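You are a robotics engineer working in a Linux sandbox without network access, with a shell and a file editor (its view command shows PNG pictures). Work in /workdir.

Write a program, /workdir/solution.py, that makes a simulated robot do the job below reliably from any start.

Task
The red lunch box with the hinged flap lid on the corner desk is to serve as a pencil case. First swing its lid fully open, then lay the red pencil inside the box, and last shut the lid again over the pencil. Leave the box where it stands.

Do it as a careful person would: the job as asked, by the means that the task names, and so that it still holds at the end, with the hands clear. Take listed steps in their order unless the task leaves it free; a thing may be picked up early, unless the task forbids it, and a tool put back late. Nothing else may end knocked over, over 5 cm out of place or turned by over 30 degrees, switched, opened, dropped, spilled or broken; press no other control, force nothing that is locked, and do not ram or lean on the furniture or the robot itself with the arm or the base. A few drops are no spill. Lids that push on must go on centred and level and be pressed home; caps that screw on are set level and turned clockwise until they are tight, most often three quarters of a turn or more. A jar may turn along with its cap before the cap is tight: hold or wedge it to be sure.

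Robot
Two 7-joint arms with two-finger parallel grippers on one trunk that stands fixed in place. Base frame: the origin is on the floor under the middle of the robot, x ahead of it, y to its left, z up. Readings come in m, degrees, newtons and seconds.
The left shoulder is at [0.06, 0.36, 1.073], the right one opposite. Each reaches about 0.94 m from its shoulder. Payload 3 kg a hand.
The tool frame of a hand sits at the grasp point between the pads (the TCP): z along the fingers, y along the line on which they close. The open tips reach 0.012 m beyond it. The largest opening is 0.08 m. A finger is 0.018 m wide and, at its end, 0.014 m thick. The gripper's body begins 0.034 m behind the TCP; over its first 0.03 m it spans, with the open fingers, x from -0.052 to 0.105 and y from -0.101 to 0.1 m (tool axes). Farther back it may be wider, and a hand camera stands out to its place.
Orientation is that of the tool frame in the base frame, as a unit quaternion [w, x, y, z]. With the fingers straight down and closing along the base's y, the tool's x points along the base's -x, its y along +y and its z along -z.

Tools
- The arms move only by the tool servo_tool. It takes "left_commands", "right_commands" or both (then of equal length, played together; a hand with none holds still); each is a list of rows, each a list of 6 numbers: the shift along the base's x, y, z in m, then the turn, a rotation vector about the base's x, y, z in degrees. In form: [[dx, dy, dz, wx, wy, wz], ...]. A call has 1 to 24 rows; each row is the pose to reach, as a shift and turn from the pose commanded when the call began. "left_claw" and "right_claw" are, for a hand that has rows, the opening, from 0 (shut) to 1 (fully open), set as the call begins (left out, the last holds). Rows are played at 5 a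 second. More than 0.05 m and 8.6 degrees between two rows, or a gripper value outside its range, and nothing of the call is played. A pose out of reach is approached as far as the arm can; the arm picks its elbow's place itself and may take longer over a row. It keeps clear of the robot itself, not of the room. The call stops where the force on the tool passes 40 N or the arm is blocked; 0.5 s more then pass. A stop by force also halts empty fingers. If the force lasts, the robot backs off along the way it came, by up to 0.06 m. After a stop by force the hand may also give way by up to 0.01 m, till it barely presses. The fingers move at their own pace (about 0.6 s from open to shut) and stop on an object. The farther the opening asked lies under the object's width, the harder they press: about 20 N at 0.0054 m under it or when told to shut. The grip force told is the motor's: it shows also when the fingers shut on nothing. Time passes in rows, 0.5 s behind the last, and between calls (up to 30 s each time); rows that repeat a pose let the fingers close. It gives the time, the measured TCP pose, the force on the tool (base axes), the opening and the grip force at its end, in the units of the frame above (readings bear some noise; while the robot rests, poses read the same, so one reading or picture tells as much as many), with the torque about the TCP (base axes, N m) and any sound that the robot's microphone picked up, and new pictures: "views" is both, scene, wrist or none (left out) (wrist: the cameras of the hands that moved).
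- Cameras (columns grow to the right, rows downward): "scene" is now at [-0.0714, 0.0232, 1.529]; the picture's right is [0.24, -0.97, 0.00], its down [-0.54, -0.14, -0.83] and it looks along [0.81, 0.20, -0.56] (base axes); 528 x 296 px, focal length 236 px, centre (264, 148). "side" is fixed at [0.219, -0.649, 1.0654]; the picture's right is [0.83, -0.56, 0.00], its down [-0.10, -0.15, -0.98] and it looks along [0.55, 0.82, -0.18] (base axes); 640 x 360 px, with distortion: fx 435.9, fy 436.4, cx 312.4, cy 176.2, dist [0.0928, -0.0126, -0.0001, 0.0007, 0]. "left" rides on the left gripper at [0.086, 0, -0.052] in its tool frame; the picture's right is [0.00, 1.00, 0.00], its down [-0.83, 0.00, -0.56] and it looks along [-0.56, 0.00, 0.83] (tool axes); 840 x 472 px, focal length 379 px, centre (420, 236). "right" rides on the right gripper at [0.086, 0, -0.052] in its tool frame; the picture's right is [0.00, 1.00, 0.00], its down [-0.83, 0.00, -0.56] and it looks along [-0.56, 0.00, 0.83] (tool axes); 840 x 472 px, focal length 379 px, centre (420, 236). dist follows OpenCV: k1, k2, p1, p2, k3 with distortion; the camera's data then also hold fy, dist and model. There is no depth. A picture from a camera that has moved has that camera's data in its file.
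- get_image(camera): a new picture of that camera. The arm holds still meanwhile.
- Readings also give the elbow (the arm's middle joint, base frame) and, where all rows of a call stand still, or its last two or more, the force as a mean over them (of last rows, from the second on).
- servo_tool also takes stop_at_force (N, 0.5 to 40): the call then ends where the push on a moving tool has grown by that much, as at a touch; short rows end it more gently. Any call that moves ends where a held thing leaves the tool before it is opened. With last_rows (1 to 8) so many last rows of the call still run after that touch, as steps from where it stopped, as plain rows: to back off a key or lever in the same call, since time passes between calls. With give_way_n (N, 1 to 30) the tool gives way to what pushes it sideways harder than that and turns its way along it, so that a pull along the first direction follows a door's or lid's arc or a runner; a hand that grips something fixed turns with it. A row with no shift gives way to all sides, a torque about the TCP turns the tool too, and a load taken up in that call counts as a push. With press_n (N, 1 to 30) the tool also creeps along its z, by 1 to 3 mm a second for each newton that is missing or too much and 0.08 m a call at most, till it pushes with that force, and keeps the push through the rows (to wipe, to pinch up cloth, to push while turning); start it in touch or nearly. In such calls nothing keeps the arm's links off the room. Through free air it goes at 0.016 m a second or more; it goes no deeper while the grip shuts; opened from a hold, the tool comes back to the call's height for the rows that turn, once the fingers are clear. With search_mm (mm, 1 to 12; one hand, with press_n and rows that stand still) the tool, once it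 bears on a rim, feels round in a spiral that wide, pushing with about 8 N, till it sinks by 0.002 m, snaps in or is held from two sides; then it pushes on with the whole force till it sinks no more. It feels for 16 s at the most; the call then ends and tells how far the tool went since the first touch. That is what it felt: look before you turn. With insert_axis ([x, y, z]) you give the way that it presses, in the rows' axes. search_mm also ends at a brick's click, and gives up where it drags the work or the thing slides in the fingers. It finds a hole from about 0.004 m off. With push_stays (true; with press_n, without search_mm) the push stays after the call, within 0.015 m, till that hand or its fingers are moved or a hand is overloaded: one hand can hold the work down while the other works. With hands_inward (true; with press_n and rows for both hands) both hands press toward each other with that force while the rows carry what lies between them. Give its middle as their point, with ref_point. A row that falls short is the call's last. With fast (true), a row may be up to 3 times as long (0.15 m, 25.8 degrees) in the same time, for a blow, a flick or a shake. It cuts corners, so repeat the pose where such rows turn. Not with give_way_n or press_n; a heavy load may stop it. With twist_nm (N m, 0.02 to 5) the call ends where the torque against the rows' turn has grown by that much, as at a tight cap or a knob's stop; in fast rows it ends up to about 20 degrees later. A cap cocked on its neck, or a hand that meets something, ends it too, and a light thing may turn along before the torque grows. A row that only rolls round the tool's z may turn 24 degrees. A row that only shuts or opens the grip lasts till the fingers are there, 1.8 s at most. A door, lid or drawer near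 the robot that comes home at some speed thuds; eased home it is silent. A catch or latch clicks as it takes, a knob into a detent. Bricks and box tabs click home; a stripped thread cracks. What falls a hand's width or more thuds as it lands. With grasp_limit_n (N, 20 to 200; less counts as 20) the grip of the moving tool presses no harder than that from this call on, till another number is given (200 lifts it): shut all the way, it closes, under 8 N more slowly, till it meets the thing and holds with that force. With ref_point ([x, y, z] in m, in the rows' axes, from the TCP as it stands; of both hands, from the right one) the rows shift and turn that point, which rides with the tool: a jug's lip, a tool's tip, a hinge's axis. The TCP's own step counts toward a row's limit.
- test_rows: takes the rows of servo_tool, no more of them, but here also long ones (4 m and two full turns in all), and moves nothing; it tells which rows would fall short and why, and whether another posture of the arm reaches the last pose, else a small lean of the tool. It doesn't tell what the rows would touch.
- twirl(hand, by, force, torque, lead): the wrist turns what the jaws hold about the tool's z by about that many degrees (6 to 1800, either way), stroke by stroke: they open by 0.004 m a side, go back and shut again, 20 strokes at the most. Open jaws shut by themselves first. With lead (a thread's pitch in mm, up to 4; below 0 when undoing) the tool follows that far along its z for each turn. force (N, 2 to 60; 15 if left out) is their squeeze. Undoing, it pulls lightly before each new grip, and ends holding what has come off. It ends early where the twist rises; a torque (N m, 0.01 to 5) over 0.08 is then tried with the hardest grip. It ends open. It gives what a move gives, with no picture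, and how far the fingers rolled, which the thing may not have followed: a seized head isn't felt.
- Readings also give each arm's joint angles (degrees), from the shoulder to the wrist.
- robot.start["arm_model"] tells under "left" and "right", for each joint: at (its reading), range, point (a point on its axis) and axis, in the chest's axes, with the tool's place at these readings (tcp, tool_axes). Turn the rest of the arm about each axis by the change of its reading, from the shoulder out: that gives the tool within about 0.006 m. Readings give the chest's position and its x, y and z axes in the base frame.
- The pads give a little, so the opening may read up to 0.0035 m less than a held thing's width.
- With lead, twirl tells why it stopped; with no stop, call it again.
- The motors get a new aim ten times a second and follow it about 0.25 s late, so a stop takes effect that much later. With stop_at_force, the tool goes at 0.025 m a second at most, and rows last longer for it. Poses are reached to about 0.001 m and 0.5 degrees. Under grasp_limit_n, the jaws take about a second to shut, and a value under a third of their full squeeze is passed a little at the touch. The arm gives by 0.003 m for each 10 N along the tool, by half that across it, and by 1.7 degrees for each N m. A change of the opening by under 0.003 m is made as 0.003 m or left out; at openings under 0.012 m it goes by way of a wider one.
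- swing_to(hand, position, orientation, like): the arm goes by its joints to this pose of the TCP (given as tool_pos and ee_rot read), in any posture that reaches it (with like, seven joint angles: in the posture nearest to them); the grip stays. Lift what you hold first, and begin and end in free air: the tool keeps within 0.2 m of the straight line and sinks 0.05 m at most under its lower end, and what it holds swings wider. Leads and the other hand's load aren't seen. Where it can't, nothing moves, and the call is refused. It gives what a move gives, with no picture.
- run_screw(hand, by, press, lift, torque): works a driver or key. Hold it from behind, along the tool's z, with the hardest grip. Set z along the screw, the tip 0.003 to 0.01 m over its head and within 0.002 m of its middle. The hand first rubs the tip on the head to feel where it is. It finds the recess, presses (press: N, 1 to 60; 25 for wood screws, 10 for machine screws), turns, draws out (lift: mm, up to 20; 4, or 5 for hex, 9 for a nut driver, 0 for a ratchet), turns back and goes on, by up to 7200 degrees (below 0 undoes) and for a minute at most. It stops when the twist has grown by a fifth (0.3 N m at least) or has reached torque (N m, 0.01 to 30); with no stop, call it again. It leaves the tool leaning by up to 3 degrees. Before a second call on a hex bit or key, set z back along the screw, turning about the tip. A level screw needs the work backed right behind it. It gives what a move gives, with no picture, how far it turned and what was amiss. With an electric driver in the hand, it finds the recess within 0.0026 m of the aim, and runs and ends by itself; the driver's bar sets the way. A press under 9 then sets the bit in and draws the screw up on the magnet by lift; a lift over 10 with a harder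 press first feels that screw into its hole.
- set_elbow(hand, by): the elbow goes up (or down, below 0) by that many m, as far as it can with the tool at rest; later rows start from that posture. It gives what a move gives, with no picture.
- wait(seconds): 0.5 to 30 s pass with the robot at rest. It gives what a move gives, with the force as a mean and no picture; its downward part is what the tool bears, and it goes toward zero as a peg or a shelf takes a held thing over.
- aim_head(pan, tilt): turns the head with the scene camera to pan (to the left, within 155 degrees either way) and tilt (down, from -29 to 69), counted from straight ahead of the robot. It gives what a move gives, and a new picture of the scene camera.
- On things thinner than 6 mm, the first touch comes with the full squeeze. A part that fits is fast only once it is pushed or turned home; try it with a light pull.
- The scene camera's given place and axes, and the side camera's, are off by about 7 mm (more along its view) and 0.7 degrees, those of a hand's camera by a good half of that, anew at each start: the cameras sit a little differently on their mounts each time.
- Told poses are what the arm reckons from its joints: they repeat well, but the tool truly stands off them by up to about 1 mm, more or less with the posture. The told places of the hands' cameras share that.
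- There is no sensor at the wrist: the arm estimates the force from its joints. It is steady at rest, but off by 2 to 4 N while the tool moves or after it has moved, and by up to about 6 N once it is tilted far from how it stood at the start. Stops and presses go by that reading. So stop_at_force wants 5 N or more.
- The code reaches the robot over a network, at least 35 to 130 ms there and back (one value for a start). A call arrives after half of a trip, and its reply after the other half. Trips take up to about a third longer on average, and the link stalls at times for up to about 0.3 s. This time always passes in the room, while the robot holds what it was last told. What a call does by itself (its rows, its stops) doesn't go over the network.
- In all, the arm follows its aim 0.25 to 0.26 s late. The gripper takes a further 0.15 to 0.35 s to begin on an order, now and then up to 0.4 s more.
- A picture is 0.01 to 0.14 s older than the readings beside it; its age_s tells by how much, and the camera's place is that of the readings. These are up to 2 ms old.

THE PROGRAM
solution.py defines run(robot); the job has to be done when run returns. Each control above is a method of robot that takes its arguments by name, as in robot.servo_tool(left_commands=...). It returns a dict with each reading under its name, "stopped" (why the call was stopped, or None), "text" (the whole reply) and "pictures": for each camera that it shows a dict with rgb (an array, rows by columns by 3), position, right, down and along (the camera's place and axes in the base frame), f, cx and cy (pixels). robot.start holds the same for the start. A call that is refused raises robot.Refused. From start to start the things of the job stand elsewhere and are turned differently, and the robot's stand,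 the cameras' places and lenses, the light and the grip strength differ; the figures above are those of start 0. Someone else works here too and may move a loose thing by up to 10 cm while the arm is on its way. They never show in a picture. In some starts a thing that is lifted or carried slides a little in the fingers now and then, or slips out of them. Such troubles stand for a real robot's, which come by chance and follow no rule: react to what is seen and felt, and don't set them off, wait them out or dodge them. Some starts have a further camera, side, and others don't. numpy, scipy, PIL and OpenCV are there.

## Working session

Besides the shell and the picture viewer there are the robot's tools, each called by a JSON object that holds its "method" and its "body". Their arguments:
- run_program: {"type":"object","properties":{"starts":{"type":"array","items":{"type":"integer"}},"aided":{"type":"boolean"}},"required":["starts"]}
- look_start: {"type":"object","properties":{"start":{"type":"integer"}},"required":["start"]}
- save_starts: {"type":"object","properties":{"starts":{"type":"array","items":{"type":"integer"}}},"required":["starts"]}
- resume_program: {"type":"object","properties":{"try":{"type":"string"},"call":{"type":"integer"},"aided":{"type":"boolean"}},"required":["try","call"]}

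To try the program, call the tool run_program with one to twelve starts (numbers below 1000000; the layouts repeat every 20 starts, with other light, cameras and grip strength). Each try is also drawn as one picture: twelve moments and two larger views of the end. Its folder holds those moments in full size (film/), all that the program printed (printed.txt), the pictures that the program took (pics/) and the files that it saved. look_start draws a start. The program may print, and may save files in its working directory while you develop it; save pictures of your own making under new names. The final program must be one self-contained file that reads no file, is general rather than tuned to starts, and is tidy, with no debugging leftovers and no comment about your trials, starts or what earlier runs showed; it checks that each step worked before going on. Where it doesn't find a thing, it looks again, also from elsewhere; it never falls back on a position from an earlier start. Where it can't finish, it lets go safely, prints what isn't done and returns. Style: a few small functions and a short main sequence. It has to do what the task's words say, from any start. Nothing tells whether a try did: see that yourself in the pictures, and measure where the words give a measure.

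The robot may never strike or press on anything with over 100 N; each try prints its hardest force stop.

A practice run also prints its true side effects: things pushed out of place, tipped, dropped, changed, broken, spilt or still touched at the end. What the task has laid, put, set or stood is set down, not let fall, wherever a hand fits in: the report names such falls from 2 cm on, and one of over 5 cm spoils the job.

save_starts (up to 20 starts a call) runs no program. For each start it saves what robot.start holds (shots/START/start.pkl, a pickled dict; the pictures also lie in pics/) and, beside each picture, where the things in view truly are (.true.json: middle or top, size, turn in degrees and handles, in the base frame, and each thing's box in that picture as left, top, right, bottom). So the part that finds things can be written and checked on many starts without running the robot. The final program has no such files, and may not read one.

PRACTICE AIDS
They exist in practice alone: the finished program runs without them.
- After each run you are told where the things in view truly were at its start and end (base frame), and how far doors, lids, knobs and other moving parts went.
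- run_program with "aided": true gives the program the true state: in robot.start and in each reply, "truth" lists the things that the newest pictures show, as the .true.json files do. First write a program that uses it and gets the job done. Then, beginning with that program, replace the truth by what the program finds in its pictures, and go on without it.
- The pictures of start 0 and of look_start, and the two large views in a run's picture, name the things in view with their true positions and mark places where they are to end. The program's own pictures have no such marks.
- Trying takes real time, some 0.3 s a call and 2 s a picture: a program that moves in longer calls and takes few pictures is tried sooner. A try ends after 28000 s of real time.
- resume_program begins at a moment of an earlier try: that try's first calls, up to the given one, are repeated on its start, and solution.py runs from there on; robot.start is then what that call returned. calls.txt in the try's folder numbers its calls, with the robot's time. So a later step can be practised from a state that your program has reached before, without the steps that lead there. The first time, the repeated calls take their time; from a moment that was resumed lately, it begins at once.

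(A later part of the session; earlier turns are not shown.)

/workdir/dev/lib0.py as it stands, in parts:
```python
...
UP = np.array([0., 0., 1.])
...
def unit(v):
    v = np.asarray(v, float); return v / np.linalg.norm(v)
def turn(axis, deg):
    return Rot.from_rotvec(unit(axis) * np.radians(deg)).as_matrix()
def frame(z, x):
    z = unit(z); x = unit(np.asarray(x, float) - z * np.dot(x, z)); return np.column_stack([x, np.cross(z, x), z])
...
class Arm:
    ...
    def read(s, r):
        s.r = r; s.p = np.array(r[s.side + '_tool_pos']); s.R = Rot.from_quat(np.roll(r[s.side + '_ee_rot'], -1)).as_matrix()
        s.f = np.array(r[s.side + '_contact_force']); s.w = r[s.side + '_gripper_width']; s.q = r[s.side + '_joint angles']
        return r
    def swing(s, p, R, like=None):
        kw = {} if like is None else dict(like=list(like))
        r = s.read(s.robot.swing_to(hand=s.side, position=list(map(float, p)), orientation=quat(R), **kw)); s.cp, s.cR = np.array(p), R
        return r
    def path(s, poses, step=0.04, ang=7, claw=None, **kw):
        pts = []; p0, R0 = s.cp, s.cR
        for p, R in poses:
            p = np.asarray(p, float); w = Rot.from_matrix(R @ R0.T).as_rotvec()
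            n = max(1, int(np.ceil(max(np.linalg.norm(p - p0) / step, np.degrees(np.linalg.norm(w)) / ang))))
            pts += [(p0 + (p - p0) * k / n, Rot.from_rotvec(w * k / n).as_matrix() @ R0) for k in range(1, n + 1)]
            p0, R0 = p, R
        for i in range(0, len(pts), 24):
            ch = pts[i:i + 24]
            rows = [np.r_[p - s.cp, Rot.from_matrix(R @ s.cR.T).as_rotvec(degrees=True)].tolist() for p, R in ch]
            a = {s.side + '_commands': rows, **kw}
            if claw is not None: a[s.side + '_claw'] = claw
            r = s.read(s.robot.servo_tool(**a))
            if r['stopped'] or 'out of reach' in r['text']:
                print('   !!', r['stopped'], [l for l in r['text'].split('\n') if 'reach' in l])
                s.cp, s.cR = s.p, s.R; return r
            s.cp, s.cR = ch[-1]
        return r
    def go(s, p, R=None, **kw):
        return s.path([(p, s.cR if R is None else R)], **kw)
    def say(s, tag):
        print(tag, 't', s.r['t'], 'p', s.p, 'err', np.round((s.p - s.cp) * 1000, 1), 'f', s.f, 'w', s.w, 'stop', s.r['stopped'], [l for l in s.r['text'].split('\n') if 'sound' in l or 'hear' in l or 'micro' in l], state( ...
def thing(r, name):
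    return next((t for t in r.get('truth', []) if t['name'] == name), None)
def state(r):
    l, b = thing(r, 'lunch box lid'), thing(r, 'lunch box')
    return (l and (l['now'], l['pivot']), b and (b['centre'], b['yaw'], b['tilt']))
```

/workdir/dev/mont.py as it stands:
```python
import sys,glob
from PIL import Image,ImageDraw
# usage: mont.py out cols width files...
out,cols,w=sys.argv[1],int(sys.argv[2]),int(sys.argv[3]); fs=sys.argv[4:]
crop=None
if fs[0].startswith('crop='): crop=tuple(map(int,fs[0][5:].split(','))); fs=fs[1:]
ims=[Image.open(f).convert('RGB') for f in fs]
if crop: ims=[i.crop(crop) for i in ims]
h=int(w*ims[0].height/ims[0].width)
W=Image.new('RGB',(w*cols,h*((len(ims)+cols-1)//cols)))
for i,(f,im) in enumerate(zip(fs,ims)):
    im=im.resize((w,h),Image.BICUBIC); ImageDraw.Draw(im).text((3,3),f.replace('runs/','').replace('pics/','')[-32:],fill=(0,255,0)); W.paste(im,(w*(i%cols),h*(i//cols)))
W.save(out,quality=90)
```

View /workdir/dev/m.jpg

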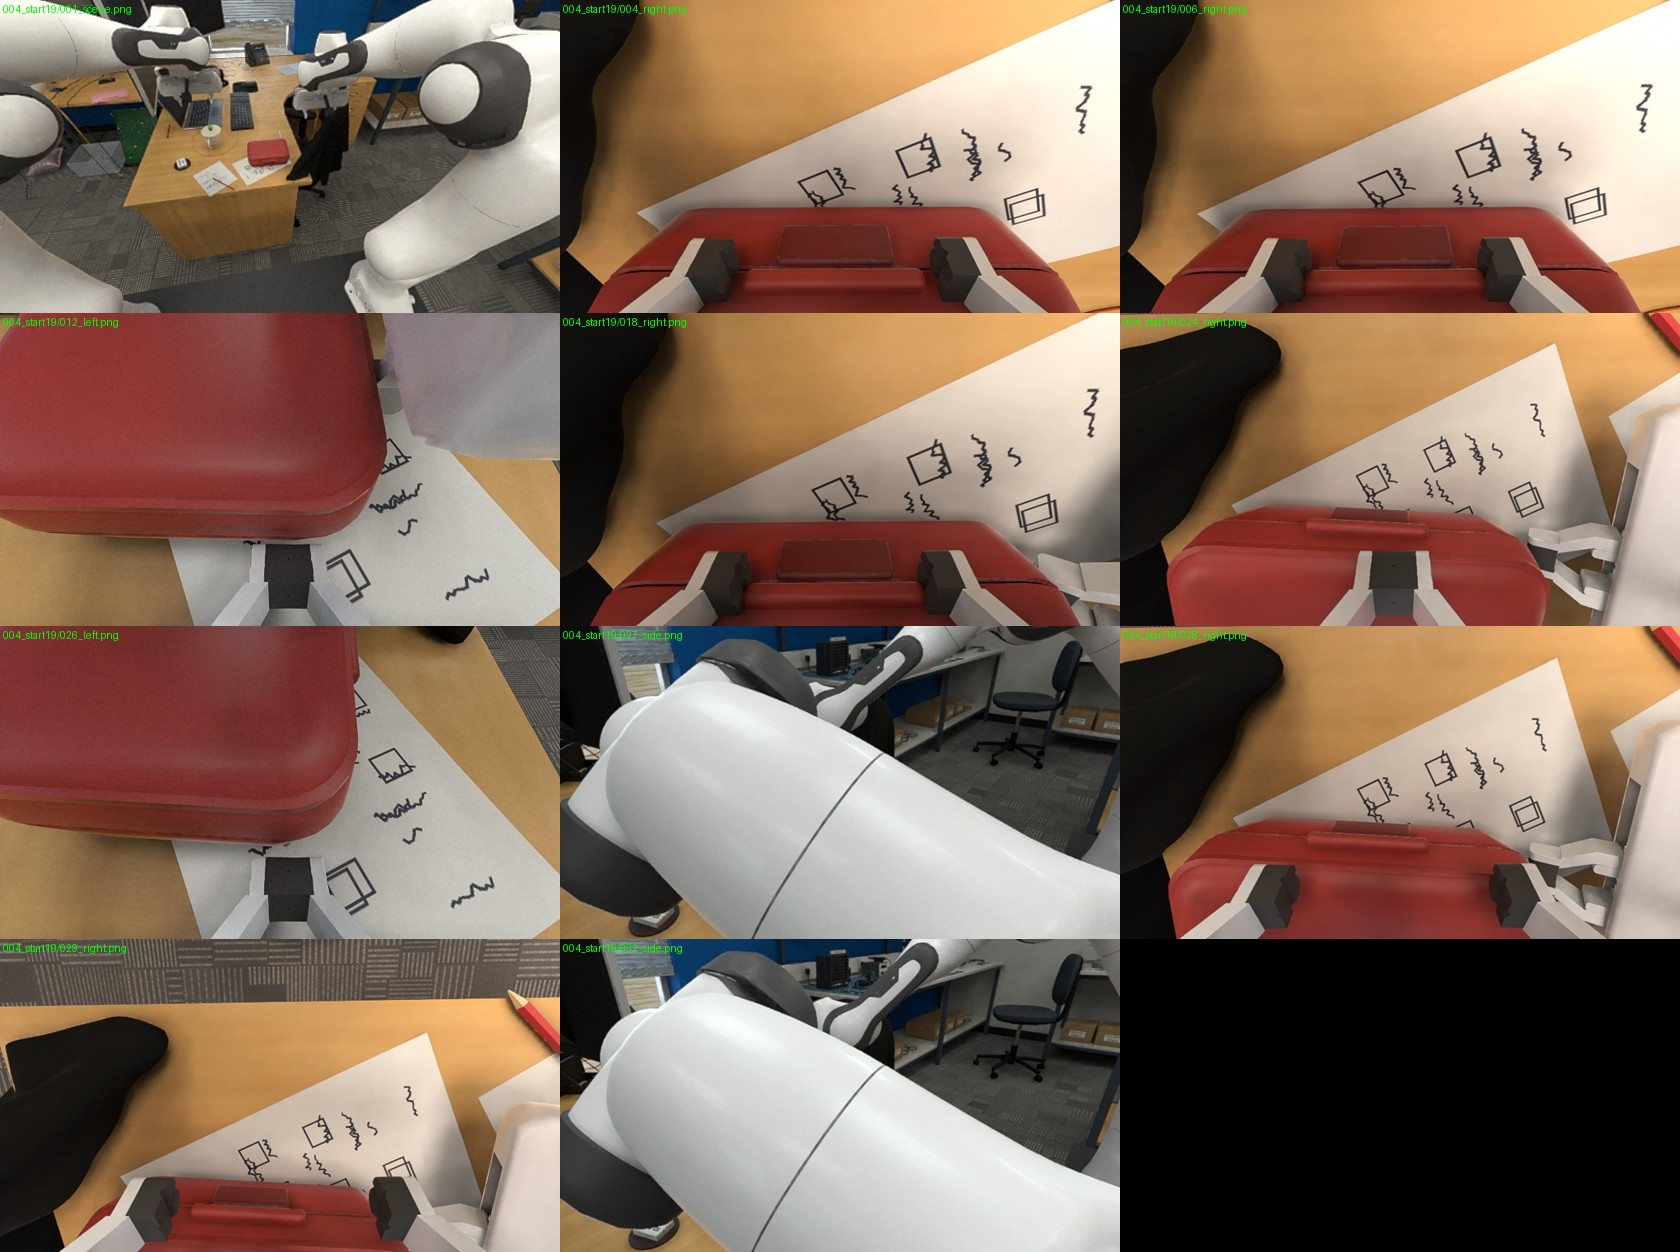

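```bash
cd /workdir; cat > dev/e4.py <<'E'
def run(robot):
    L, A = Arm(robot, 'left'), Arm(robot, 'right')
    lid = thing(robot.start, 'lunch box lid')
    piv = np.array(lid['pivot']); h = np.array(lid['handles'][0]); n = unit((h - piv) * [1, 1, 0]); a = np.cross(UP, n)
    ax = np.cross(n, UP); X = np.array([1., 0, 0]); Y = np.array([0, 1., 0])
    L.go(L.p * [1, 1, 0] + [-.1, 0, .95], claw=0)
    for name, R, claw in (('flat', frame(-UP, -X), 0), ('pitch30', turn(Y, -30) @ frame(-UP, -X), 0), ('roll15', turn(X, 15) @ frame(-UP, -X), 0)):
        p = np.array([.55, .30, .77])
        L.go(p + UP * .03, R, claw=claw); L.go(p - UP * .015, step=.01); L.say(name + ' free')
        L.go(p - UP * .04, step=.002, stop_at_force=12); L.say('touch'); c = L.p.copy(); b = L.cp.copy()
        for d in (.003, .006, .012, .018):
            L.go(b + Y * d, step=.002); L.say(' slide %s' % d)
        L.go(b - Y * .01, step=.01); L.say(' back')
        L.go(p + UP * .03)
    # corner pinch of the base, front left
    d = unit(n - a); corner = piv + n * .14 - a * .105; corner[2] = .73 + .03
    tilt = np.radians(65); R = frame(-d * np.sin(tilt) - UP * np.cos(tilt), UP)
    q = corner - d * .022
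    L.go(L.p + UP * .1, claw=1)
    L.swing(q + d * .08 + UP * .1, R); L.say('swung')
    L.go(q + d * .05, step=.02); L.say('near')
    L.go(q, step=.005, views='wrist'); L.say('at')
    L.path([(q, R)] * 8, claw=0, grasp_limit_n=40, views='wrist'); L.say('grip'); print(L.r['left_finger_force'])
    L.go(q + UP * .005, step=.005, views='wrist'); L.say('lift')
    print('.' * 1200)
E
cat dev/lib0.py dev/e4.py > solution.py
cat > dev/last.sh <<'E'
#!/bin/bash
cd /workdir; d=$(ls -d runs/* | tail -1); echo $d; cut -c1-${1:-230} $d/printed.txt | grep -v '^\.\.\.\.'; python3 dev/mont.py dev/m.jpg ${2:-3} ${3:-560} $(ls $d/pics/*.png | grep -v /000_)
E
chmod +x dev/last.sh
```

```text
(no output)
```

{"method": "run_program", "body": {"starts": [19], "aided": true}}

```text
start 19: the program ran to its end; ended at 54 s after 34 calls; force stops 0; side effects: none; picture: runs/005_start19/film.png
truly, at the start (base frame, m): lunch box lid middle [0.695, -0.105, 0.797], turned to -0.0 degrees (shut 0.0, open 105.0); pencil middle [0.551, 0.116, 0.734], turned -130.0 degrees; fleece wrap middle [0.77, -0.461, 0.79], its own corners [[1.067, -0.541, 0.765], [0.585, -0.187, 0.658], [0.689, -0.447, 0.42], [0.968, -0.583, 0.594]], 17% lying open; mug cover middle [0.865, 0.179, 0.834], turned 0.0 degrees; lunch box middle [0.698, -0.105, 0.752], turned -91.0 degrees; circuit sketch middle [0.607, 0.164, 0.73], its own corners [[0.499, 0.182, 0.73], [0.581, 0.058, 0.73], [0.714, 0.146, 0.73], [0.633, 0.27, 0.73]], 100% lying open; timing sketch middle [0.662, -0.068, 0.73], its own corners [[0.641, -0.221, 0.73], [0.791, -0.152, 0.73], [0.682, 0.084, 0.73], [0.532, 0.015, 0.731]], 100% lying open; mug middle [0.847, 0.182, 0.773], turned 170.0 degrees; memory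 card box middle [0.719, 0.331, 0.741], turned 20.0 degrees; silver first monitor middle [0.975, 0.389, 1.245], turned to 0.0 degrees (shut 0.0, open 25.0); test wire middle [0.834, 0.184, 0.731]; coaster middle [0.719, 0.331, 0.732], turned 0.0 degrees; pen middle [0.871, -0.2, 0.734], turned 0.0 degrees
truly, at the end (base frame, m): lunch box lid middle [0.71, -0.124, 0.797], turned to -0.0 degrees (shut 0.0, open 105.0); pencil middle [0.551, 0.116, 0.734], turned -130.0 degrees; timing sketch middle [0.662, -0.068, 0.73], its own corners [[0.641, -0.221, 0.73], [0.791, -0.152, 0.73], [0.682, 0.084, 0.73], [0.533, 0.015, 0.731]], 100% lying open; lunch box middle [0.713, -0.124, 0.752], turned -93.0 degrees; circuit sketch middle [0.607, 0.164, 0.73], its own corners [[0.499, 0.182, 0.73], [0.581, 0.058, 0.73], [0.714, 0.146, 0.73], [0.633, 0.27, 0.73]], 100% lying open; test wire middle [0.834, 0.184, 0.731]; mug middle [0.847, 0.182, 0.773], turned 170.0 degrees; pen middle [0.871, -0.2, 0.734], turned 0.0 degrees; mug cover middle [0.865, 0.179, 0.834], turned 0.0 degrees; memory card box middle [0.719, 0.331, 0.741], turned 20.0 degrees; coaster middle [0.719, 0.331, 0.732], turned 0.0 degrees; fleece wrap middle [0.77, -0.461, 0.79], its own corners [[1.067, -0.541, 0.765], [0.585, -0.187, 0.658], [0.689, -0.447, 0.42], [0.968, -0.583, 0.594]], 17% lying open
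truly, parts that move: lunch box lid turns from 0 (shut) to 105 (open) degrees: -0 at the start, -0 to -0 on the way, -0 at the end; silver first monitor turns from 0 (shut) to 25 (open) degrees: 0 at the start, 0 to 0 on the way, 0 at the end
.3 0.9 0.2] f [ 1.  -1.7 -0.4] w 0.0 stop None [] ((-0.0, [0.769, -0.107, 0.775]), ([0.698, -0.105, 0.752], -91.0, 0))
 slide 0.018 t 37.7 p [0.5496 0.3172 0.7454] err [0.2 0.3 0.1] f [ 0.4 -1.8 -0.2] w 0.0 stop None [] ((-0.0, [0.769, -0.107, 0.775]), ([0.698, -0.105, 0.752], -91.0, 0))
 back t 38.9 p [0.5501 0.2897 0.7455] err [0.7 0.8 0.2] f [ 1.5  0.2 -0.5] w 0.0 stop None [] ((-0.0, [0.769, -0.107, 0.775]), ([0.698, -0.105, 0.752], -91.0, 0))
swung t 45.7 p [0.5924 0.0438 0.8601] err [ 0.3 -0.2  0.1] f [ 0.9 -1.   1.6] w 0.0795 stop None [] ((-0.0, [0.769, -0.107, 0.775]), ([0.698, -0.105, 0.752], -91.0, 0))
near t 47.6 p [0.6126 0.0222 0.7595] err [-0.2 -0.  -0.5] f [ 0.  -1.1  1.7] w 0.0795 stop None [] ((-0.0, [0.769, -0.107, 0.775]), ([0.698, -0.105, 0.752], -91.0, 0))
at t 50.2 p [ 0.6469 -0.0141  0.7594] err [-0.2  0.  -0.6] f [ 0.6 -1.3  0.8] w 0.0795 stop None [] ((-0.0, [0.769, -0.107, 0.775]), ([0.698, -0.105, 0.752], -91.0, 0))
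grip t 53.2 p [ 0.6467 -0.0138  0.7601] err [-0.4  0.3  0.1] f [ 1.  -1.6  0.7] w 0.0 stop None [] ((-0.0, [0.784, -0.128, 0.775]), ([0.713, -0.124, 0.752], -93.0, 0))
28.7
lift t 54.3 p [ 0.6467 -0.0146  0.7655] err [-0.4 -0.5  0.5] f [ 0.5 -2.5 -0.3] w 0.0 stop None [] ((-0.0, [0.784, -0.128, 0.775]), ([0.713, -0.124, 0.752], -93.0, 0))
................................................................................................................................................................................................................................................................................................................................................................................................................................................................................................................................................................................................................................................................................................................................................................................................................................................................................................................................................................................................................................................................................................................................................................................................................................................
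```

```bash
/workdir/dev/last.sh | sed 's/stop None \[\] ((-0.0, \[0.769, -0.107, 0.775\]), (\[0.698, -0.105, 0.752\], -91.0, 0))//'
```

```text
runs/005_start19
flat free t 5.1 p [0.5497 0.3002 0.7545] err [-0.3  0.2 -0.5] f [ 0.6 -0.9  1.1] w 0.0 
   !! stopped in row 10 (left hand): the force on the tool changed by as much as was asked; the commanded pose now lies on the row's line, as far along as the tool got []
touch t 7.8 p [0.5498 0.3002 0.7425] err [0. 0. 0.] f [ 0.5 -0.5  1.4] w 0.0 stop stopped in row 10 (left hand): the force on the tool changed by as much as was asked; the commanded pose now lies on the row's line, as far along as
 slide 0.003 t 8.8 p [0.5502 0.3025 0.7424] err [ 0.4 -0.7 -0.1] f [ 0.3 -1.6 -0.2] w 0.0 
 slide 0.006 t 9.8 p [0.5502 0.3065 0.7426] err [0.4 0.3 0.1] f [ 0.4 -1.3 -0.4] w 0.0 
 slide 0.012 t 11.3 p [0.5501 0.3116 0.7426] err [ 0.3 -0.6  0.1] f [ 0.1 -2.1 -1.6] w 0.0 
 slide 0.018 t 12.7 p [0.5501 0.3182 0.7429] err [ 0.3 -0.   0.4] f [ 0.9 -1.9 -1.1] w 0.0 
 back t 13.9 p [0.5494 0.2902 0.7427] err [-0.4  0.   0.2] f [ 1.5  0.9 -0.9] w 0.0 
pitch30 free t 18.2 p [0.5498 0.2996 0.755 ] err [-0.2 -0.4  0. ] f [ 0.6 -1.2  1.3] w 0.0 
   !! None ['left hand out of reach, approached as far as the arm can: row 4 (row 4: joint 6 at its end (1 is at the shoulder); short by 0.004 m and 0.0 degrees)']
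touch t 19.8 p [0.5508 0.3001 0.7516] err [0. 0. 0.] f [ 0.2 -1.1  0.3] w 0.0 
 slide 0.003 t 21.0 p [0.5507 0.3026 0.7518] err [-0.1 -0.5  0.2] f [ 0.2 -1.6 -0.5] w 0.0 
 slide 0.006 t 22.0 p [0.5509 0.3054 0.7517] err [ 0.1 -0.7  0.1] f [ 0.5 -2.  -0.4] w 0.0 
 slide 0.012 t 23.5 p [0.5505 0.3112 0.7514] err [-0.3 -0.9 -0.2] f [ 0.2 -2.3  0.3] w 0.0 
 slide 0.018 t 25.1 p [0.551  0.3171 0.7521] err [ 0.2 -1.   0.5] f [ 0.7 -1.2  1.5] w 0.0 
 back t 26.3 p [0.5505 0.2898 0.7513] err [-0.3 -0.3 -0.3] f [-0.4  0.8  0.8] w 0.0 
roll15 free t 30.5 p [0.5496 0.2996 0.7542] err [-0.4 -0.4 -0.8] f [ 2.  -1.5  0.6] w 0.0 
   !! stopped in row 8 (left hand): the force on the tool changed by as much as was asked; the commanded pose now lies on the row's line, as far along as the tool got []
touch t 32.8 p [0.5494 0.2989 0.7453] err [0. 0. 0.] f [ 1.5 -0.5  1.2] w 0.0 stop stopped in row 8 (left hand): the force on the tool changed by as much as was asked; the commanded pose now lies on the row's line, as far along as
 slide 0.003 t 33.8 p [0.5496 0.3023 0.7454] err [0.2 0.4 0.1] f [ 1.7 -2.2 -0.4] w 0.0 
 slide 0.006 t 34.8 p [0.5499 0.3056 0.7454] err [0.5 0.7 0.1] f [ 2.2 -2.5 -0.4] w 0.0 
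 slide 0.012 t 36.3 p [0.5497 0.3118 0.7455] err [0.3 0.9 0.2] f [ 1.  -1.7 -0.4] w 0.0 
 slide 0.018 t 37.7 p [0.5496 0.3172 0.7454] err [0.2 0.3 0.1] f [ 0.4 -1.8 -0.2] w 0.0 
 back t 38.9 p [0.5501 0.2897 0.7455] err [0.7 0.8 0.2] f [ 1.5  0.2 -0.5] w 0.0 
swung t 45.7 p [0.5924 0.0438 0.8601] err [ 0.3 -0.2  0.1] f [ 0.9 -1.   1.6] w 0.0795 
near t 47.6 p [0.6126 0.0222 0.7595] err [-0.2 -0.  -0.5] f [ 0.  -1.1  1.7] w 0.0795 
at t 50.2 p [ 0.6469 -0.0141  0.7594] err [-0.2  0.  -0.6] f [ 0.6 -1.3  0.8] w 0.0795 
grip t 53.2 p [ 0.6467 -0.0138  0.7601] err [-0.4  0.3  0.1] f [ 1.  -1.6  0.7] w 0.0 stop None [] ((-0.0, [0.784, -0.128, 0.775]), ([0.713, -0.124, 0.752], -93.0, 0))
28.7
lift t 54.3 p [ 0.6467 -0.0146  0.7655] err [-0.4 -0.5  0.5] f [ 0.5 -2.5 -0.3] w 0.0 stop None [] ((-0.0, [0.784, -0.128, 0.775]), ([0.713, -0.124, 0.752], -93.0, 0))
```

View /workdir/dev/m.jpg

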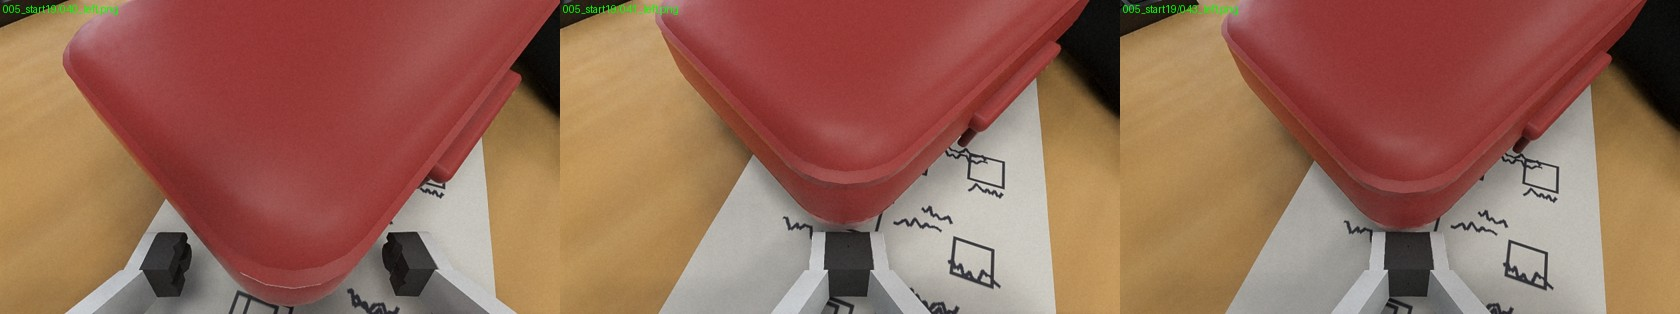

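```bash
cd /workdir; cat > dev/e5.py <<'E'
def run(robot):
    L, A = Arm(robot, 'left'), Arm(robot, 'right')
    X = np.array([1., 0, 0]); Y = np.array([0, 1., 0])
    def say(t): print(t, L.p, np.round((L.p - L.cp) * 1000, 1), L.f, 'R', L.r['right_contact_force'], state(L.r)[1])
    def rub(name, p, R, ds):
        L.go(p + UP * .04, R, claw=0); L.go(p + UP * .012, step=.01); say(name + ' free')
        L.go(p - UP * .02, step=.002, stop_at_force=8); say('touch')
        b = L.p - UP * .007; L.go(b, step=.003); say('load')
        for d in ds:
            L.go(b + Y * d, step=.002); say(' slide %s' % d)
        L.go(L.cp + UP * .04)
    L.go(L.p * [1, 1, 0] + [-.1, 0, .95], claw=0)
    rub('desk flat', np.array([.57, .30, .743]), frame(-UP, -X), (.005, .012, .02, 0))
    rub('desk pitch', np.array([.57, .30, .746]), turn(Y, -20) @ frame(-UP, -X), (.005, .012, .02, 0))
    rub('desk roll', np.array([.57, .30, .746]), turn(X, 15) @ frame(-UP, -X), (.005, .012, .02, 0))
    A.go([.698, -.26, .9], frame(-UP, -X), claw=0); A.go([.698, -.235, .775], step=.02); A.go([.698, -.222, .775], step=.003)
    L.go([.6, .05, .92], frame(-UP, Y))
    rub('lid flat', np.array([.698, -.04, .815]), frame(-UP, Y), (-.005, -.012, -.02, -.028, -.015, -.005))
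    rub('lid pitch', np.array([.698, -.04, .818]), turn(X, -20) @ frame(-UP, Y), (-.005, -.012, -.02, -.028, -.04, -.025, -.015))
    print('.' * 1200)
E
sed -i "s/print('   !!', r\['stopped'\]/print('   !!', str(r['stopped'])[:70]/" dev/lib0.py
cat dev/lib0.py dev/e5.py > solution.py
```

```text
(no output)
```

{"method": "run_program", "body": {"starts": [19], "aided": true}}

```text
start 19: the program ran to its end; ended at 93 s after 55 calls; force stops 7, the hardest at 40 N; side effects: none; picture: runs/006_start19/film.png
truly, at the start (base frame, m): lunch box lid middle [0.695, -0.105, 0.797], turned to -0.0 degrees (shut 0.0, open 105.0); pencil middle [0.551, 0.116, 0.734], turned -130.0 degrees; fleece wrap middle [0.77, -0.461, 0.79], its own corners [[1.067, -0.541, 0.765], [0.585, -0.187, 0.658], [0.689, -0.447, 0.42], [0.968, -0.583, 0.594]], 17% lying open; mug cover middle [0.865, 0.179, 0.834], turned 0.0 degrees; lunch box middle [0.698, -0.105, 0.752], turned -91.0 degrees; circuit sketch middle [0.607, 0.164, 0.73], its own corners [[0.499, 0.182, 0.73], [0.581, 0.058, 0.73], [0.714, 0.146, 0.73], [0.633, 0.27, 0.73]], 100% lying open; timing sketch middle [0.662, -0.068, 0.73], its own corners [[0.641, -0.221, 0.73], [0.791, -0.152, 0.73], [0.682, 0.084, 0.73], [0.532, 0.015, 0.731]], 100% lying open; mug middle [0.847, 0.182, 0.773], turned 170.0 degrees; memory card box middle [0.719, 0.331, 0.741], turned 20.0 degrees; silver first monitor middle [0.975, 0.389, 1.245], turned to 0.0 degrees (shut 0.0, open 25.0); test wire middle [0.834, 0.184, 0.731]; coaster middle [0.719, 0.331, 0.732], turned 0.0 degrees; pen middle [0.871, -0.2, 0.734], turned 0.0 degrees
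truly, at the end (base frame, m): lunch box lid middle [0.699, -0.083, 0.797], turned to -0.0 degrees (shut 0.0, open 105.0); pencil middle [0.551, 0.116, 0.734], turned -130.0 degrees; lunch box middle [0.702, -0.083, 0.752], turned -93.0 degrees; timing sketch middle [0.664, -0.069, 0.73], its own corners [[0.642, -0.221, 0.73], [0.793, -0.154, 0.73], [0.686, 0.083, 0.73], [0.536, 0.016, 0.731]], 100% lying open; pen middle [0.871, -0.2, 0.734], turned 0.0 degrees; fleece wrap middle [0.77, -0.461, 0.79], its own corners [[1.067, -0.541, 0.765], [0.585, -0.187, 0.658], [0.689, -0.448, 0.42], [0.968, -0.583, 0.594]], 17% lying open; circuit sketch middle [0.607, 0.164, 0.73], its own corners [[0.499, 0.182, 0.73], [0.581, 0.058, 0.73], [0.714, 0.146, 0.73], [0.633, 0.27, 0.73]], 100% lying open; mug cover middle [0.865, 0.179, 0.834], turned 0.0 degrees; mug middle [0.847, 0.182, 0.773], turned 170.0 degrees; test wire middle [0.834, 0.184, 0.731]; office chair seat middle [0.915, -0.376, 0.556], turned to -0.0 degrees (shut 0.0, open 360.0); memory card box middle [0.719, 0.331, 0.741], turned 20.0 degrees; coaster middle [0.719, 0.331, 0.732], turned 0.0 degrees
truly, parts that move: lunch box lid turns from 0 (shut) to 105 (open) degrees: -0 at the start, -0 to -0 on the way, -0 at the end; silver first monitor turns from 0 (shut) to 25 (open) degrees: 0 at the start, 0 to 0 on the way, 0 at the end; office chair seat turns from 0 (shut) to 360 (open) degrees: -0 at the start, -0 to -0 on the way, -0 at the end
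ool passed its limit  []
touch [ 0.6999 -0.0409  0.8197] [0. 0. 0.] [ 1.  -0.3  1. ] R [0.7, -1.1, -0.5] ([0.701, -0.083, 0.752], -93.0, 0)
load [ 0.7012 -0.041   0.8197] [ 1.3 -0.1  7. ] [-0.8  1.3 13.2] R [0.8, -1.0, -0.5] ([0.703, -0.084, 0.752], -93.0, 0)
 slide -0.005 [ 0.7022 -0.0447  0.8196] [2.3 1.2 6.9] [ 1.   3.3 13.6] R [0.8, -1.1, -0.7] ([0.704, -0.087, 0.752], -93.0, 0)
   !! stopped in row 2 (left hand): the force on the tool passed its limit a []
 slide -0.012 [ 0.7031 -0.0453  0.8197] [0. 0. 0.] [ 0.4 -0.4  2.5] R [0.5, -1.1, -0.4] ([0.704, -0.088, 0.752], -93.0, 0)
 slide -0.02 [ 0.7018 -0.0582  0.8195] [1.9 2.7 6.8] [ 0.9  7.6 13.4] R [0.7, -5.3, -0.9] ([0.703, -0.101, 0.752], -93.0, 0)
   !! stopped in row 5 (left hand): the force on the tool passed its limit a []
 slide -0.028 [ 0.7019 -0.0649  0.8196] [0. 0. 0.] [1.  0.4 2.8] R [-0.2, 0.1, -0.4] ([0.703, -0.101, 0.752], -93.0, 0)
 slide -0.04 [ 0.7029 -0.0778  0.8198] [3.  3.1 7.1] [ 0.9  7.5 12.7] R [0.8, -6.6, -0.1] ([0.705, -0.105, 0.752], -93.0, 0)
 slide -0.025 [ 0.7011 -0.0679  0.8196] [ 1.2 -2.   6.9] [ 0.5 -5.4 11.4] R [-0.2, -0.3, -0.2] ([0.703, -0.095, 0.752], -92.0, 0)
 slide -0.015 [ 0.7013 -0.0578  0.8197] [ 1.4 -1.9  7. ] [ 1.7 -5.2 11.6] R [-0.1, -0.1, -0.2] ([0.703, -0.085, 0.752], -93.0, 0)
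................................................................................................................................................................................................................................................................................................................................................................................................................................................................................................................................................................................................................................................................................................................................................................................................................................................................................................................................................................................................................................................................................................................................................................................................................................................
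```

```bash
/workdir/dev/last.sh 2>/dev/null
```

```text
runs/006_start19
desk flat free [0.5702 0.2998 0.7548] [ 0.2 -0.2 -0.2] [ 0.4 -1.   1.6] R [-0.7, 0.7, -0.3] ([0.698, -0.105, 0.752], -91.0, 0)
   !! stopped in row 10 (left hand): the force on the tool changed by as muc []
touch [0.5699 0.2998 0.7425] [0. 0. 0.] [-0.3  0.1  1.2] R [-0.5, 1.0, -0.2] ([0.698, -0.105, 0.752], -91.0, 0)
load [0.5699 0.2997 0.7424] [ 0.  -0.1  6.9] [-6.7  1.  17.9] R [-0.4, 0.9, -0.3] ([0.698, -0.105, 0.752], -91.0, 0)
 slide 0.005 [0.5699 0.2998 0.7425] [ 0. -5.  7.] [ -5.6 -10.2  17. ] R [-0.3, 0.9, -0.2] ([0.698, -0.105, 0.752], -91.0, 0)
 slide 0.012 [0.5704 0.3046 0.7425] [ 0.5 -7.2  7. ] [ -4.5 -15.8  15.3] R [-0.5, 0.9, -0.2] ([0.698, -0.105, 0.752], -91.0, 0)
 slide 0.02 [0.5712 0.3125 0.7427] [ 1.3 -7.3  7.2] [ -1.6 -15.6  14.2] R [-0.5, 0.7, -0.3] ([0.698, -0.105, 0.752], -91.0, 0)
 slide 0 [0.5714 0.3068 0.7427] [1.5 7.  7.2] [-2.  16.  15.8] R [-0.5, 0.7, -0.2] ([0.698, -0.105, 0.752], -91.0, 0)
desk pitch free [0.5702 0.3006 0.7577] [ 0.2  0.6 -0.3] [ 0.7 -0.8  2.2] R [-1.0, 0.7, -0.2] ([0.698, -0.105, 0.752], -91.0, 0)
   !! stopped in row 11 (left hand): the force on the tool changed by as muc []
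touch [0.5697 0.3003 0.7451] [0. 0. 0.] [-0.1 -1.1  0.3] R [-0.8, 0.2, -0.3] ([0.698, -0.105, 0.752], -91.0, 0)
load [0.5697 0.3002 0.7451] [ 0.  -0.1  7. ] [-4.8 -0.1 16.5] R [-0.8, 0.2, -0.1] ([0.698, -0.105, 0.752], -91.0, 0)
 slide 0.005 [0.5697 0.3003 0.7451] [ 0. -5.  7.] [ -3.9 -10.3  15.7] R [-0.7, 0.2, -0.2] ([0.698, -0.105, 0.752], -91.0, 0)
 slide 0.012 [0.5703 0.3052 0.7448] [ 0.6 -7.1  6.7] [ -4.  -15.8  15.2] R [-0.7, 0.2, -0.3] ([0.698, -0.105, 0.752], -91.0, 0)
 slide 0.02 [0.5707 0.3124 0.745 ] [ 1.  -7.9  6.9] [ -2.8 -15.5  12.7] R [-0.7, 0.3, -0.3] ([0.698, -0.105, 0.752], -91.0, 0)
 slide 0 [0.5703 0.3049 0.7449] [0.6 4.6 6.8] [-3.4 12.1 16.6] R [-0.8, 0.1, -0.2] ([0.698, -0.105, 0.752], -91.0, 0)
desk roll free [0.5705 0.3001 0.7571] [ 0.5  0.1 -0.9] [ 0.6 -1.   0.1] R [-0.9, -0.3, -0.6] ([0.698, -0.105, 0.752], -91.0, 0)
   !! stopped in row 10 (left hand): the force on the tool changed by as muc []
touch [0.5701 0.3    0.7454] [0. 0. 0.] [-0.2  0.4  1.6] R [-0.7, -0.3, -0.9] ([0.698, -0.105, 0.752], -91.0, 0)
load [0.5702 0.3    0.7452] [0.1 0.  6.8] [-5.5  2.4 18.6] R [-0.5, -0.2, -0.9] ([0.698, -0.105, 0.752], -91.0, 0)
 slide 0.005 [0.5702 0.3001 0.7452] [ 0.1 -4.9  6.8] [-5.9 -6.8 16.6] R [-0.6, -0.2, -0.8] ([0.698, -0.105, 0.752], -91.0, 0)
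 slide 0.012 [0.5713 0.3043 0.7454] [ 1.2 -7.7  7. ] [ -4.7 -14.9  13.3] R [-0.6, -0.2, -1.1] ([0.698, -0.105, 0.752], -91.0, 0)
 slide 0.02 [0.5717 0.312  0.7453] [ 1.6 -8.   6.9] [ -2.7 -16.6  12.1] R [-0.5, -0.3, -0.9] ([0.698, -0.105, 0.752], -91.0, 0)
 slide 0 [0.5719 0.3086 0.7454] [1.8 8.6 7. ] [-0.2 18.7 18.3] R [-0.6, -0.3, -0.9] ([0.698, -0.105, 0.752], -91.0, 0)
lid flat free [ 0.6983 -0.0405  0.8274] [ 0.3 -0.5  0.4] [ 1.2 -0.9  0. ] R [-1.0, -1.9, 0.6] ([0.698, -0.098, 0.752], -91.0, 0)
   !! stopped in row 8 (left hand): the force on the tool passed its limit a []
touch [ 0.699  -0.0404  0.8173] [0. 0. 0.] [ 1.8 -1.   1.7] R [-0.8, -1.1, 0.3] ([0.698, -0.098, 0.752], -92.0, 0)
   !! stopped in row 3 (left hand): the force on the tool passed its limit a []
load [ 0.6995 -0.0405  0.8171] [0. 0. 0.] [ 1.6 -0.4  1.7] R [-0.6, -1.2, 0.0] ([0.698, -0.098, 0.752], -92.0, 0)
   !! stopped in row 4 (left hand): the force on the tool passed its limit a []
 slide -0.005 [ 0.7009 -0.0429  0.8173] [0. 0. 0.] [ 0.1 -0.5  1.8] R [-0.8, -1.1, -0.1] ([0.7, -0.098, 0.752], -93.0, 0)
   !! stopped in row 5 (left hand): the force on the tool passed its limit a []
 slide -0.012 [ 0.7008 -0.0483  0.8174] [0. 0. 0.] [0.4 0.2 1.4] R [-0.7, -0.2, -0.1] ([0.7, -0.098, 0.752], -93.0, 0)
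 slide -0.02 [ 0.7024 -0.057   0.8174] [3.4 3.4 7.1] [-1.6  9.  13.7] R [0.0, -5.8, -0.9] ([0.702, -0.101, 0.752], -93.0, 0)
 slide -0.028 [ 0.7023 -0.0644  0.8172] [3.3 4.  6.9] [-0.1 11.1 12.9] R [1.4, -9.3, -0.5] ([0.702, -0.103, 0.752], -93.0, 0)
 slide -0.015 [ 0.7004 -0.0579  0.8176] [ 1.4 -2.5  7.3] [ 0.4 -4.4 11.6] R [0.5, -0.7, -0.5] ([0.7, -0.094, 0.752], -93.0, 0)
 slide -0.005 [ 0.7006 -0.0475  0.8172] [ 1.6 -2.1  6.9] [-0.5 -5.  11.1] R [0.6, -0.7, -0.2] ([0.7, -0.083, 0.752], -93.0, 0)
lid pitch free [ 0.6986 -0.0403  0.8297] [ 0.6 -0.3 -0.3] [ 1.4 -0.8  1.7] R [1.1, -0.7, -0.6] ([0.7, -0.083, 0.752], -93.0, 0)
   !! stopped in row 10 (left hand): the force on the tool passed its limit  []
touch [ 0.6999 -0.0409  0.8197] [0. 0. 0.] [ 1.  -0.3  1. ] R [0.7, -1.1, -0.5] ([0.701, -0.083, 0.752], -93.0, 0)
load [ 0.7012 -0.041   0.8197] [ 1.3 -0.1  7. ] [-0.8  1.3 13.2] R [0.8, -1.0, -0.5] ([0.703, -0.084, 0.752], -93.0, 0)
 slide -0.005 [ 0.7022 -0.0447  0.8196] [2.3 1.2 6.9] [ 1.   3.3 13.6] R [0.8, -1.1, -0.7] ([0.704, -0.087, 0.752], -93.0, 0)
   !! stopped in row 2 (left hand): the force on the tool passed its limit a []
 slide -0.012 [ 0.7031 -0.0453  0.8197] [0. 0. 0.] [ 0.4 -0.4  2.5] R [0.5, -1.1, -0.4] ([0.704, -0.088, 0.752], -93.0, 0)
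 slide -0.02 [ 0.7018 -0.0582  0.8195] [1.9 2.7 6.8] [ 0.9  7.6 13.4] R [0.7, -5.3, -0.9] ([0.703, -0.101, 0.752], -93.0, 0)
   !! stopped in row 5 (left hand): the force on the tool passed its limit a []
 slide -0.028 [ 0.7019 -0.0649  0.8196] [0. 0. 0.] [1.  0.4 2.8] R [-0.2, 0.1, -0.4] ([0.703, -0.101, 0.752], -93.0, 0)
 slide -0.04 [ 0.7029 -0.0778  0.8198] [3.  3.1 7.1] [ 0.9  7.5 12.7] R [0.8, -6.6, -0.1] ([0.705, -0.105, 0.752], -93.0, 0)
 slide -0.025 [ 0.7011 -0.0679  0.8196] [ 1.2 -2.   6.9] [ 0.5 -5.4 11.4] R [-0.2, -0.3, -0.2] ([0.703, -0.095, 0.752], -92.0, 0)
 slide -0.015 [ 0.7013 -0.0578  0.8197] [ 1.4 -1.9  7. ] [ 1.7 -5.2 11.6] R [-0.1, -0.1, -0.2] ([0.703, -0.085, 0.752], -93.0, 0)
```

```bash
cd /workdir; cat > dev/e6.py <<'E'
def run(robot):
    L, A = Arm(robot, 'left'), Arm(robot, 'right')
    lid = thing(robot.start, 'lunch box lid')
    piv = np.array(lid['pivot']); h = np.array(lid['handles'][0]); n = unit((h - piv) * [1, 1, 0]); a = np.cross(UP, n)
    ax = np.cross(n, UP)
    def say(t, r):
        L.read(r); A.read(r)
        print(t, r['t'], 'L', L.p, L.f, 'R', A.p, A.f, A.w, state(r), [l for l in r['text'].split('\n') if 'click' in l or 'thud' in l])
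    R0 = frame(-UP, n)
    p0 = h + n * .004 + UP * .0
    A.go(p0 + n * .01 + UP * .1, R0)
    A.go(p0 + n * .01, R0, step=.02)
    A.go(p0, R0, step=.003)
    say('grip', A.path([(p0, R0)] * 6, claw=0, grasp_limit_n=200)); print(A.r['right_finger_force'])
    tilt = np.radians(65)
    z = a * np.sin(tilt) - UP * np.cos(tilt)
    RL = frame(z, UP)
    q = piv + n * .108 - a * (.103 + .015); q[2] = .73 + .034
    L.go(L.p * [1, 1, 0] + [-.1, 0, .98], claw=0)
    L.swing(q - a * .07 + UP * .1, RL)
    say('near', L.go(q - a * .015, step=.02))
    for d in (0, .004, .008, .012):
        say('press %s' % d, L.go(q + a * d, step=.002))
    q = q + a * .012
    for d in (.002, .004, .006):
        say('down %s' % d, L.go(q - UP * d, step=.002))
    for i in range(3): say('wait', robot.wait(seconds=1))
    def pose(d): T = turn(ax, d); return piv + T @ (p0 - piv), T @ R0
    say('down', L.go(q - UP * .009, step=.002))
    for d in (3, 6, 10):
        say('open %s' % d, A.path([pose(d)], step=.005, ang=2))
    robot.get_image(camera='left'); robot.get_image(camera='right')
    say('unload', L.go(L.cp - a * .02))
    say('open', A.path([pose(20)], step=.005, ang=2))
    say('release', A.path([pose(20)] * 6, claw=1))
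    say('back', A.go(A.cp + n * .04, views='wrist'))
    print('.' * 1200)
E
cat dev/lib0.py dev/e6.py > solution.py
```

```text
(no output)
```

{"method": "run_program", "body": {"starts": [19], "aided": true}}

```text
start 19: the program ran to its end; ended at 38 s after 27 calls; force stops 0; side effects: paper r2 is still touched; picture: runs/007_start19/film.png
truly, at the start (base frame, m): lunch box lid middle [0.695, -0.105, 0.797], turned to -0.0 degrees (shut 0.0, open 105.0); pencil middle [0.551, 0.116, 0.734], turned -130.0 degrees; fleece wrap middle [0.77, -0.461, 0.79], its own corners [[1.067, -0.541, 0.765], [0.585, -0.187, 0.658], [0.689, -0.447, 0.42], [0.968, -0.583, 0.594]], 17% lying open; mug cover middle [0.865, 0.179, 0.834], turned 0.0 degrees; lunch box middle [0.698, -0.105, 0.752], turned -91.0 degrees; circuit sketch middle [0.607, 0.164, 0.73], its own corners [[0.499, 0.182, 0.73], [0.581, 0.058, 0.73], [0.714, 0.146, 0.73], [0.633, 0.27, 0.73]], 100% lying open; timing sketch middle [0.662, -0.068, 0.73], its own corners [[0.641, -0.221, 0.73], [0.791, -0.152, 0.73], [0.682, 0.084, 0.73], [0.532, 0.015, 0.731]], 100% lying open; mug middle [0.847, 0.182, 0.773], turned 170.0 degrees; memory card box middle [0.719, 0.331, 0.741], turned 20.0 degrees; silver first monitor middle [0.975, 0.389, 1.245], turned to 0.0 degrees (shut 0.0, open 25.0); test wire middle [0.834, 0.184, 0.731]; coaster middle [0.719, 0.331, 0.732], turned 0.0 degrees; pen middle [0.871, -0.2, 0.734], turned 0.0 degrees
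truly, at the end (base frame, m): lunch box lid middle [0.702, -0.116, 0.797], turned to -0.0 degrees (shut 0.0, open 105.0); pencil middle [0.551, 0.116, 0.734], turned -130.0 degrees; timing sketch middle [0.67, -0.057, 0.73], its own corners [[0.651, -0.21, 0.73], [0.8, -0.139, 0.73], [0.689, 0.096, 0.73], [0.54, 0.025, 0.731]], 100% lying open; lunch box middle [0.704, -0.116, 0.752], turned -96.0 degrees; circuit sketch middle [0.607, 0.164, 0.73], its own corners [[0.499, 0.182, 0.73], [0.581, 0.058, 0.73], [0.714, 0.146, 0.73], [0.633, 0.27, 0.73]], 100% lying open; test wire middle [0.834, 0.184, 0.731]; mug middle [0.847, 0.182, 0.773], turned 170.0 degrees; mug cover middle [0.865, 0.179, 0.834], turned 0.0 degrees; pen middle [0.871, -0.2, 0.734], turned 0.0 degrees; memory card box middle [0.719, 0.331, 0.741], turned 20.0 degrees; coaster middle [0.719, 0.331, 0.732], turned 0.0 degrees; fleece wrap middle [0.77, -0.461, 0.79], its own corners [[1.067, -0.541, 0.765], [0.585, -0.187, 0.658], [0.689, -0.447, 0.42], [0.968, -0.583, 0.594]], 17% lying open
truly, parts that move: lunch box lid turns from 0 (shut) to 105 (open) degrees: -0 at the start, -0 to -0 on the way, -0 at the end; silver first monitor turns from 0 (shut) to 25 (open) degrees: 0 at the start, 0 to 0 on the way, 0 at the end
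 L [0.6665 0.0079 0.7573] [ 0.7 10.2  6. ] R [ 0.6224 -0.1076  0.7875] [-1.5 -8.8 -1.2] 0.0696 ((-0.0, [0.772, -0.114, 0.774]), ([0.7, -0.111, 0.755], -92.0, 3)) []
open 6 29.6 L [0.6665 0.0078 0.7573] [0.8 9.9 6.1] R [ 0.6237 -0.1068  0.7957] [-1.5 -6.9 -1.2] 0.0696 ((-0.0, [0.772, -0.113, 0.774]), ([0.699, -0.111, 0.758], -92.0, 6)) []
   !! stopped in row 3 (right hand): the held thing left the tool; the comma []
open 10 31.5 L [0.6672 0.0091 0.7572] [ 0.3 -2.3 -0.1] R [ 0.6238 -0.1064  0.8066] [-2.1  2.7  0.2] 0.0 ((-0.0, [0.775, -0.122, 0.776]), ([0.704, -0.114, 0.753], -96.0, 1)) []
unload 32.6 L [0.6691 0.0294 0.7574] [ 1.1 -2.2  0.4] R [ 0.6251 -0.109   0.806 ] [-2.8 -0.6 -0.5] 0.0 ((-0.0, [0.775, -0.124, 0.775]), ([0.704, -0.116, 0.752], -96.0, 0)) []
open 34.4 L [0.6692 0.0297 0.7572] [ 1.1 -1.7  0.6] R [ 0.6336 -0.1054  0.8303] [-1.   1.4 -0.4] 0.0 ((-0.0, [0.775, -0.124, 0.775]), ([0.704, -0.116, 0.752], -96.0, 0)) []
release 37.0 L [0.6692 0.0296 0.7572] [ 1.1 -1.8  0.6] R [ 0.6336 -0.1055  0.8303] [-1.   1.5 -0.3] 0.0795 ((-0.0, [0.775, -0.124, 0.775]), ([0.704, -0.116, 0.752], -96.0, 0)) []
back 38.1 L [0.6693 0.0296 0.7571] [ 1.1 -1.3  1.5] R [ 0.5941 -0.1046  0.8298] [ 0.2  0.7 -2.3] 0.0795 ((-0.0, [0.775, -0.124, 0.775]), ([0.704, -0.116, 0.752], -96.0, 0)) []
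................................................................................................................................................................................................................................................................................................................................................................................................................................................................................................................................................................................................................................................................................................................................................................................................................................................................................................................................................................................................................................................................................................................................................................................................................................................
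```

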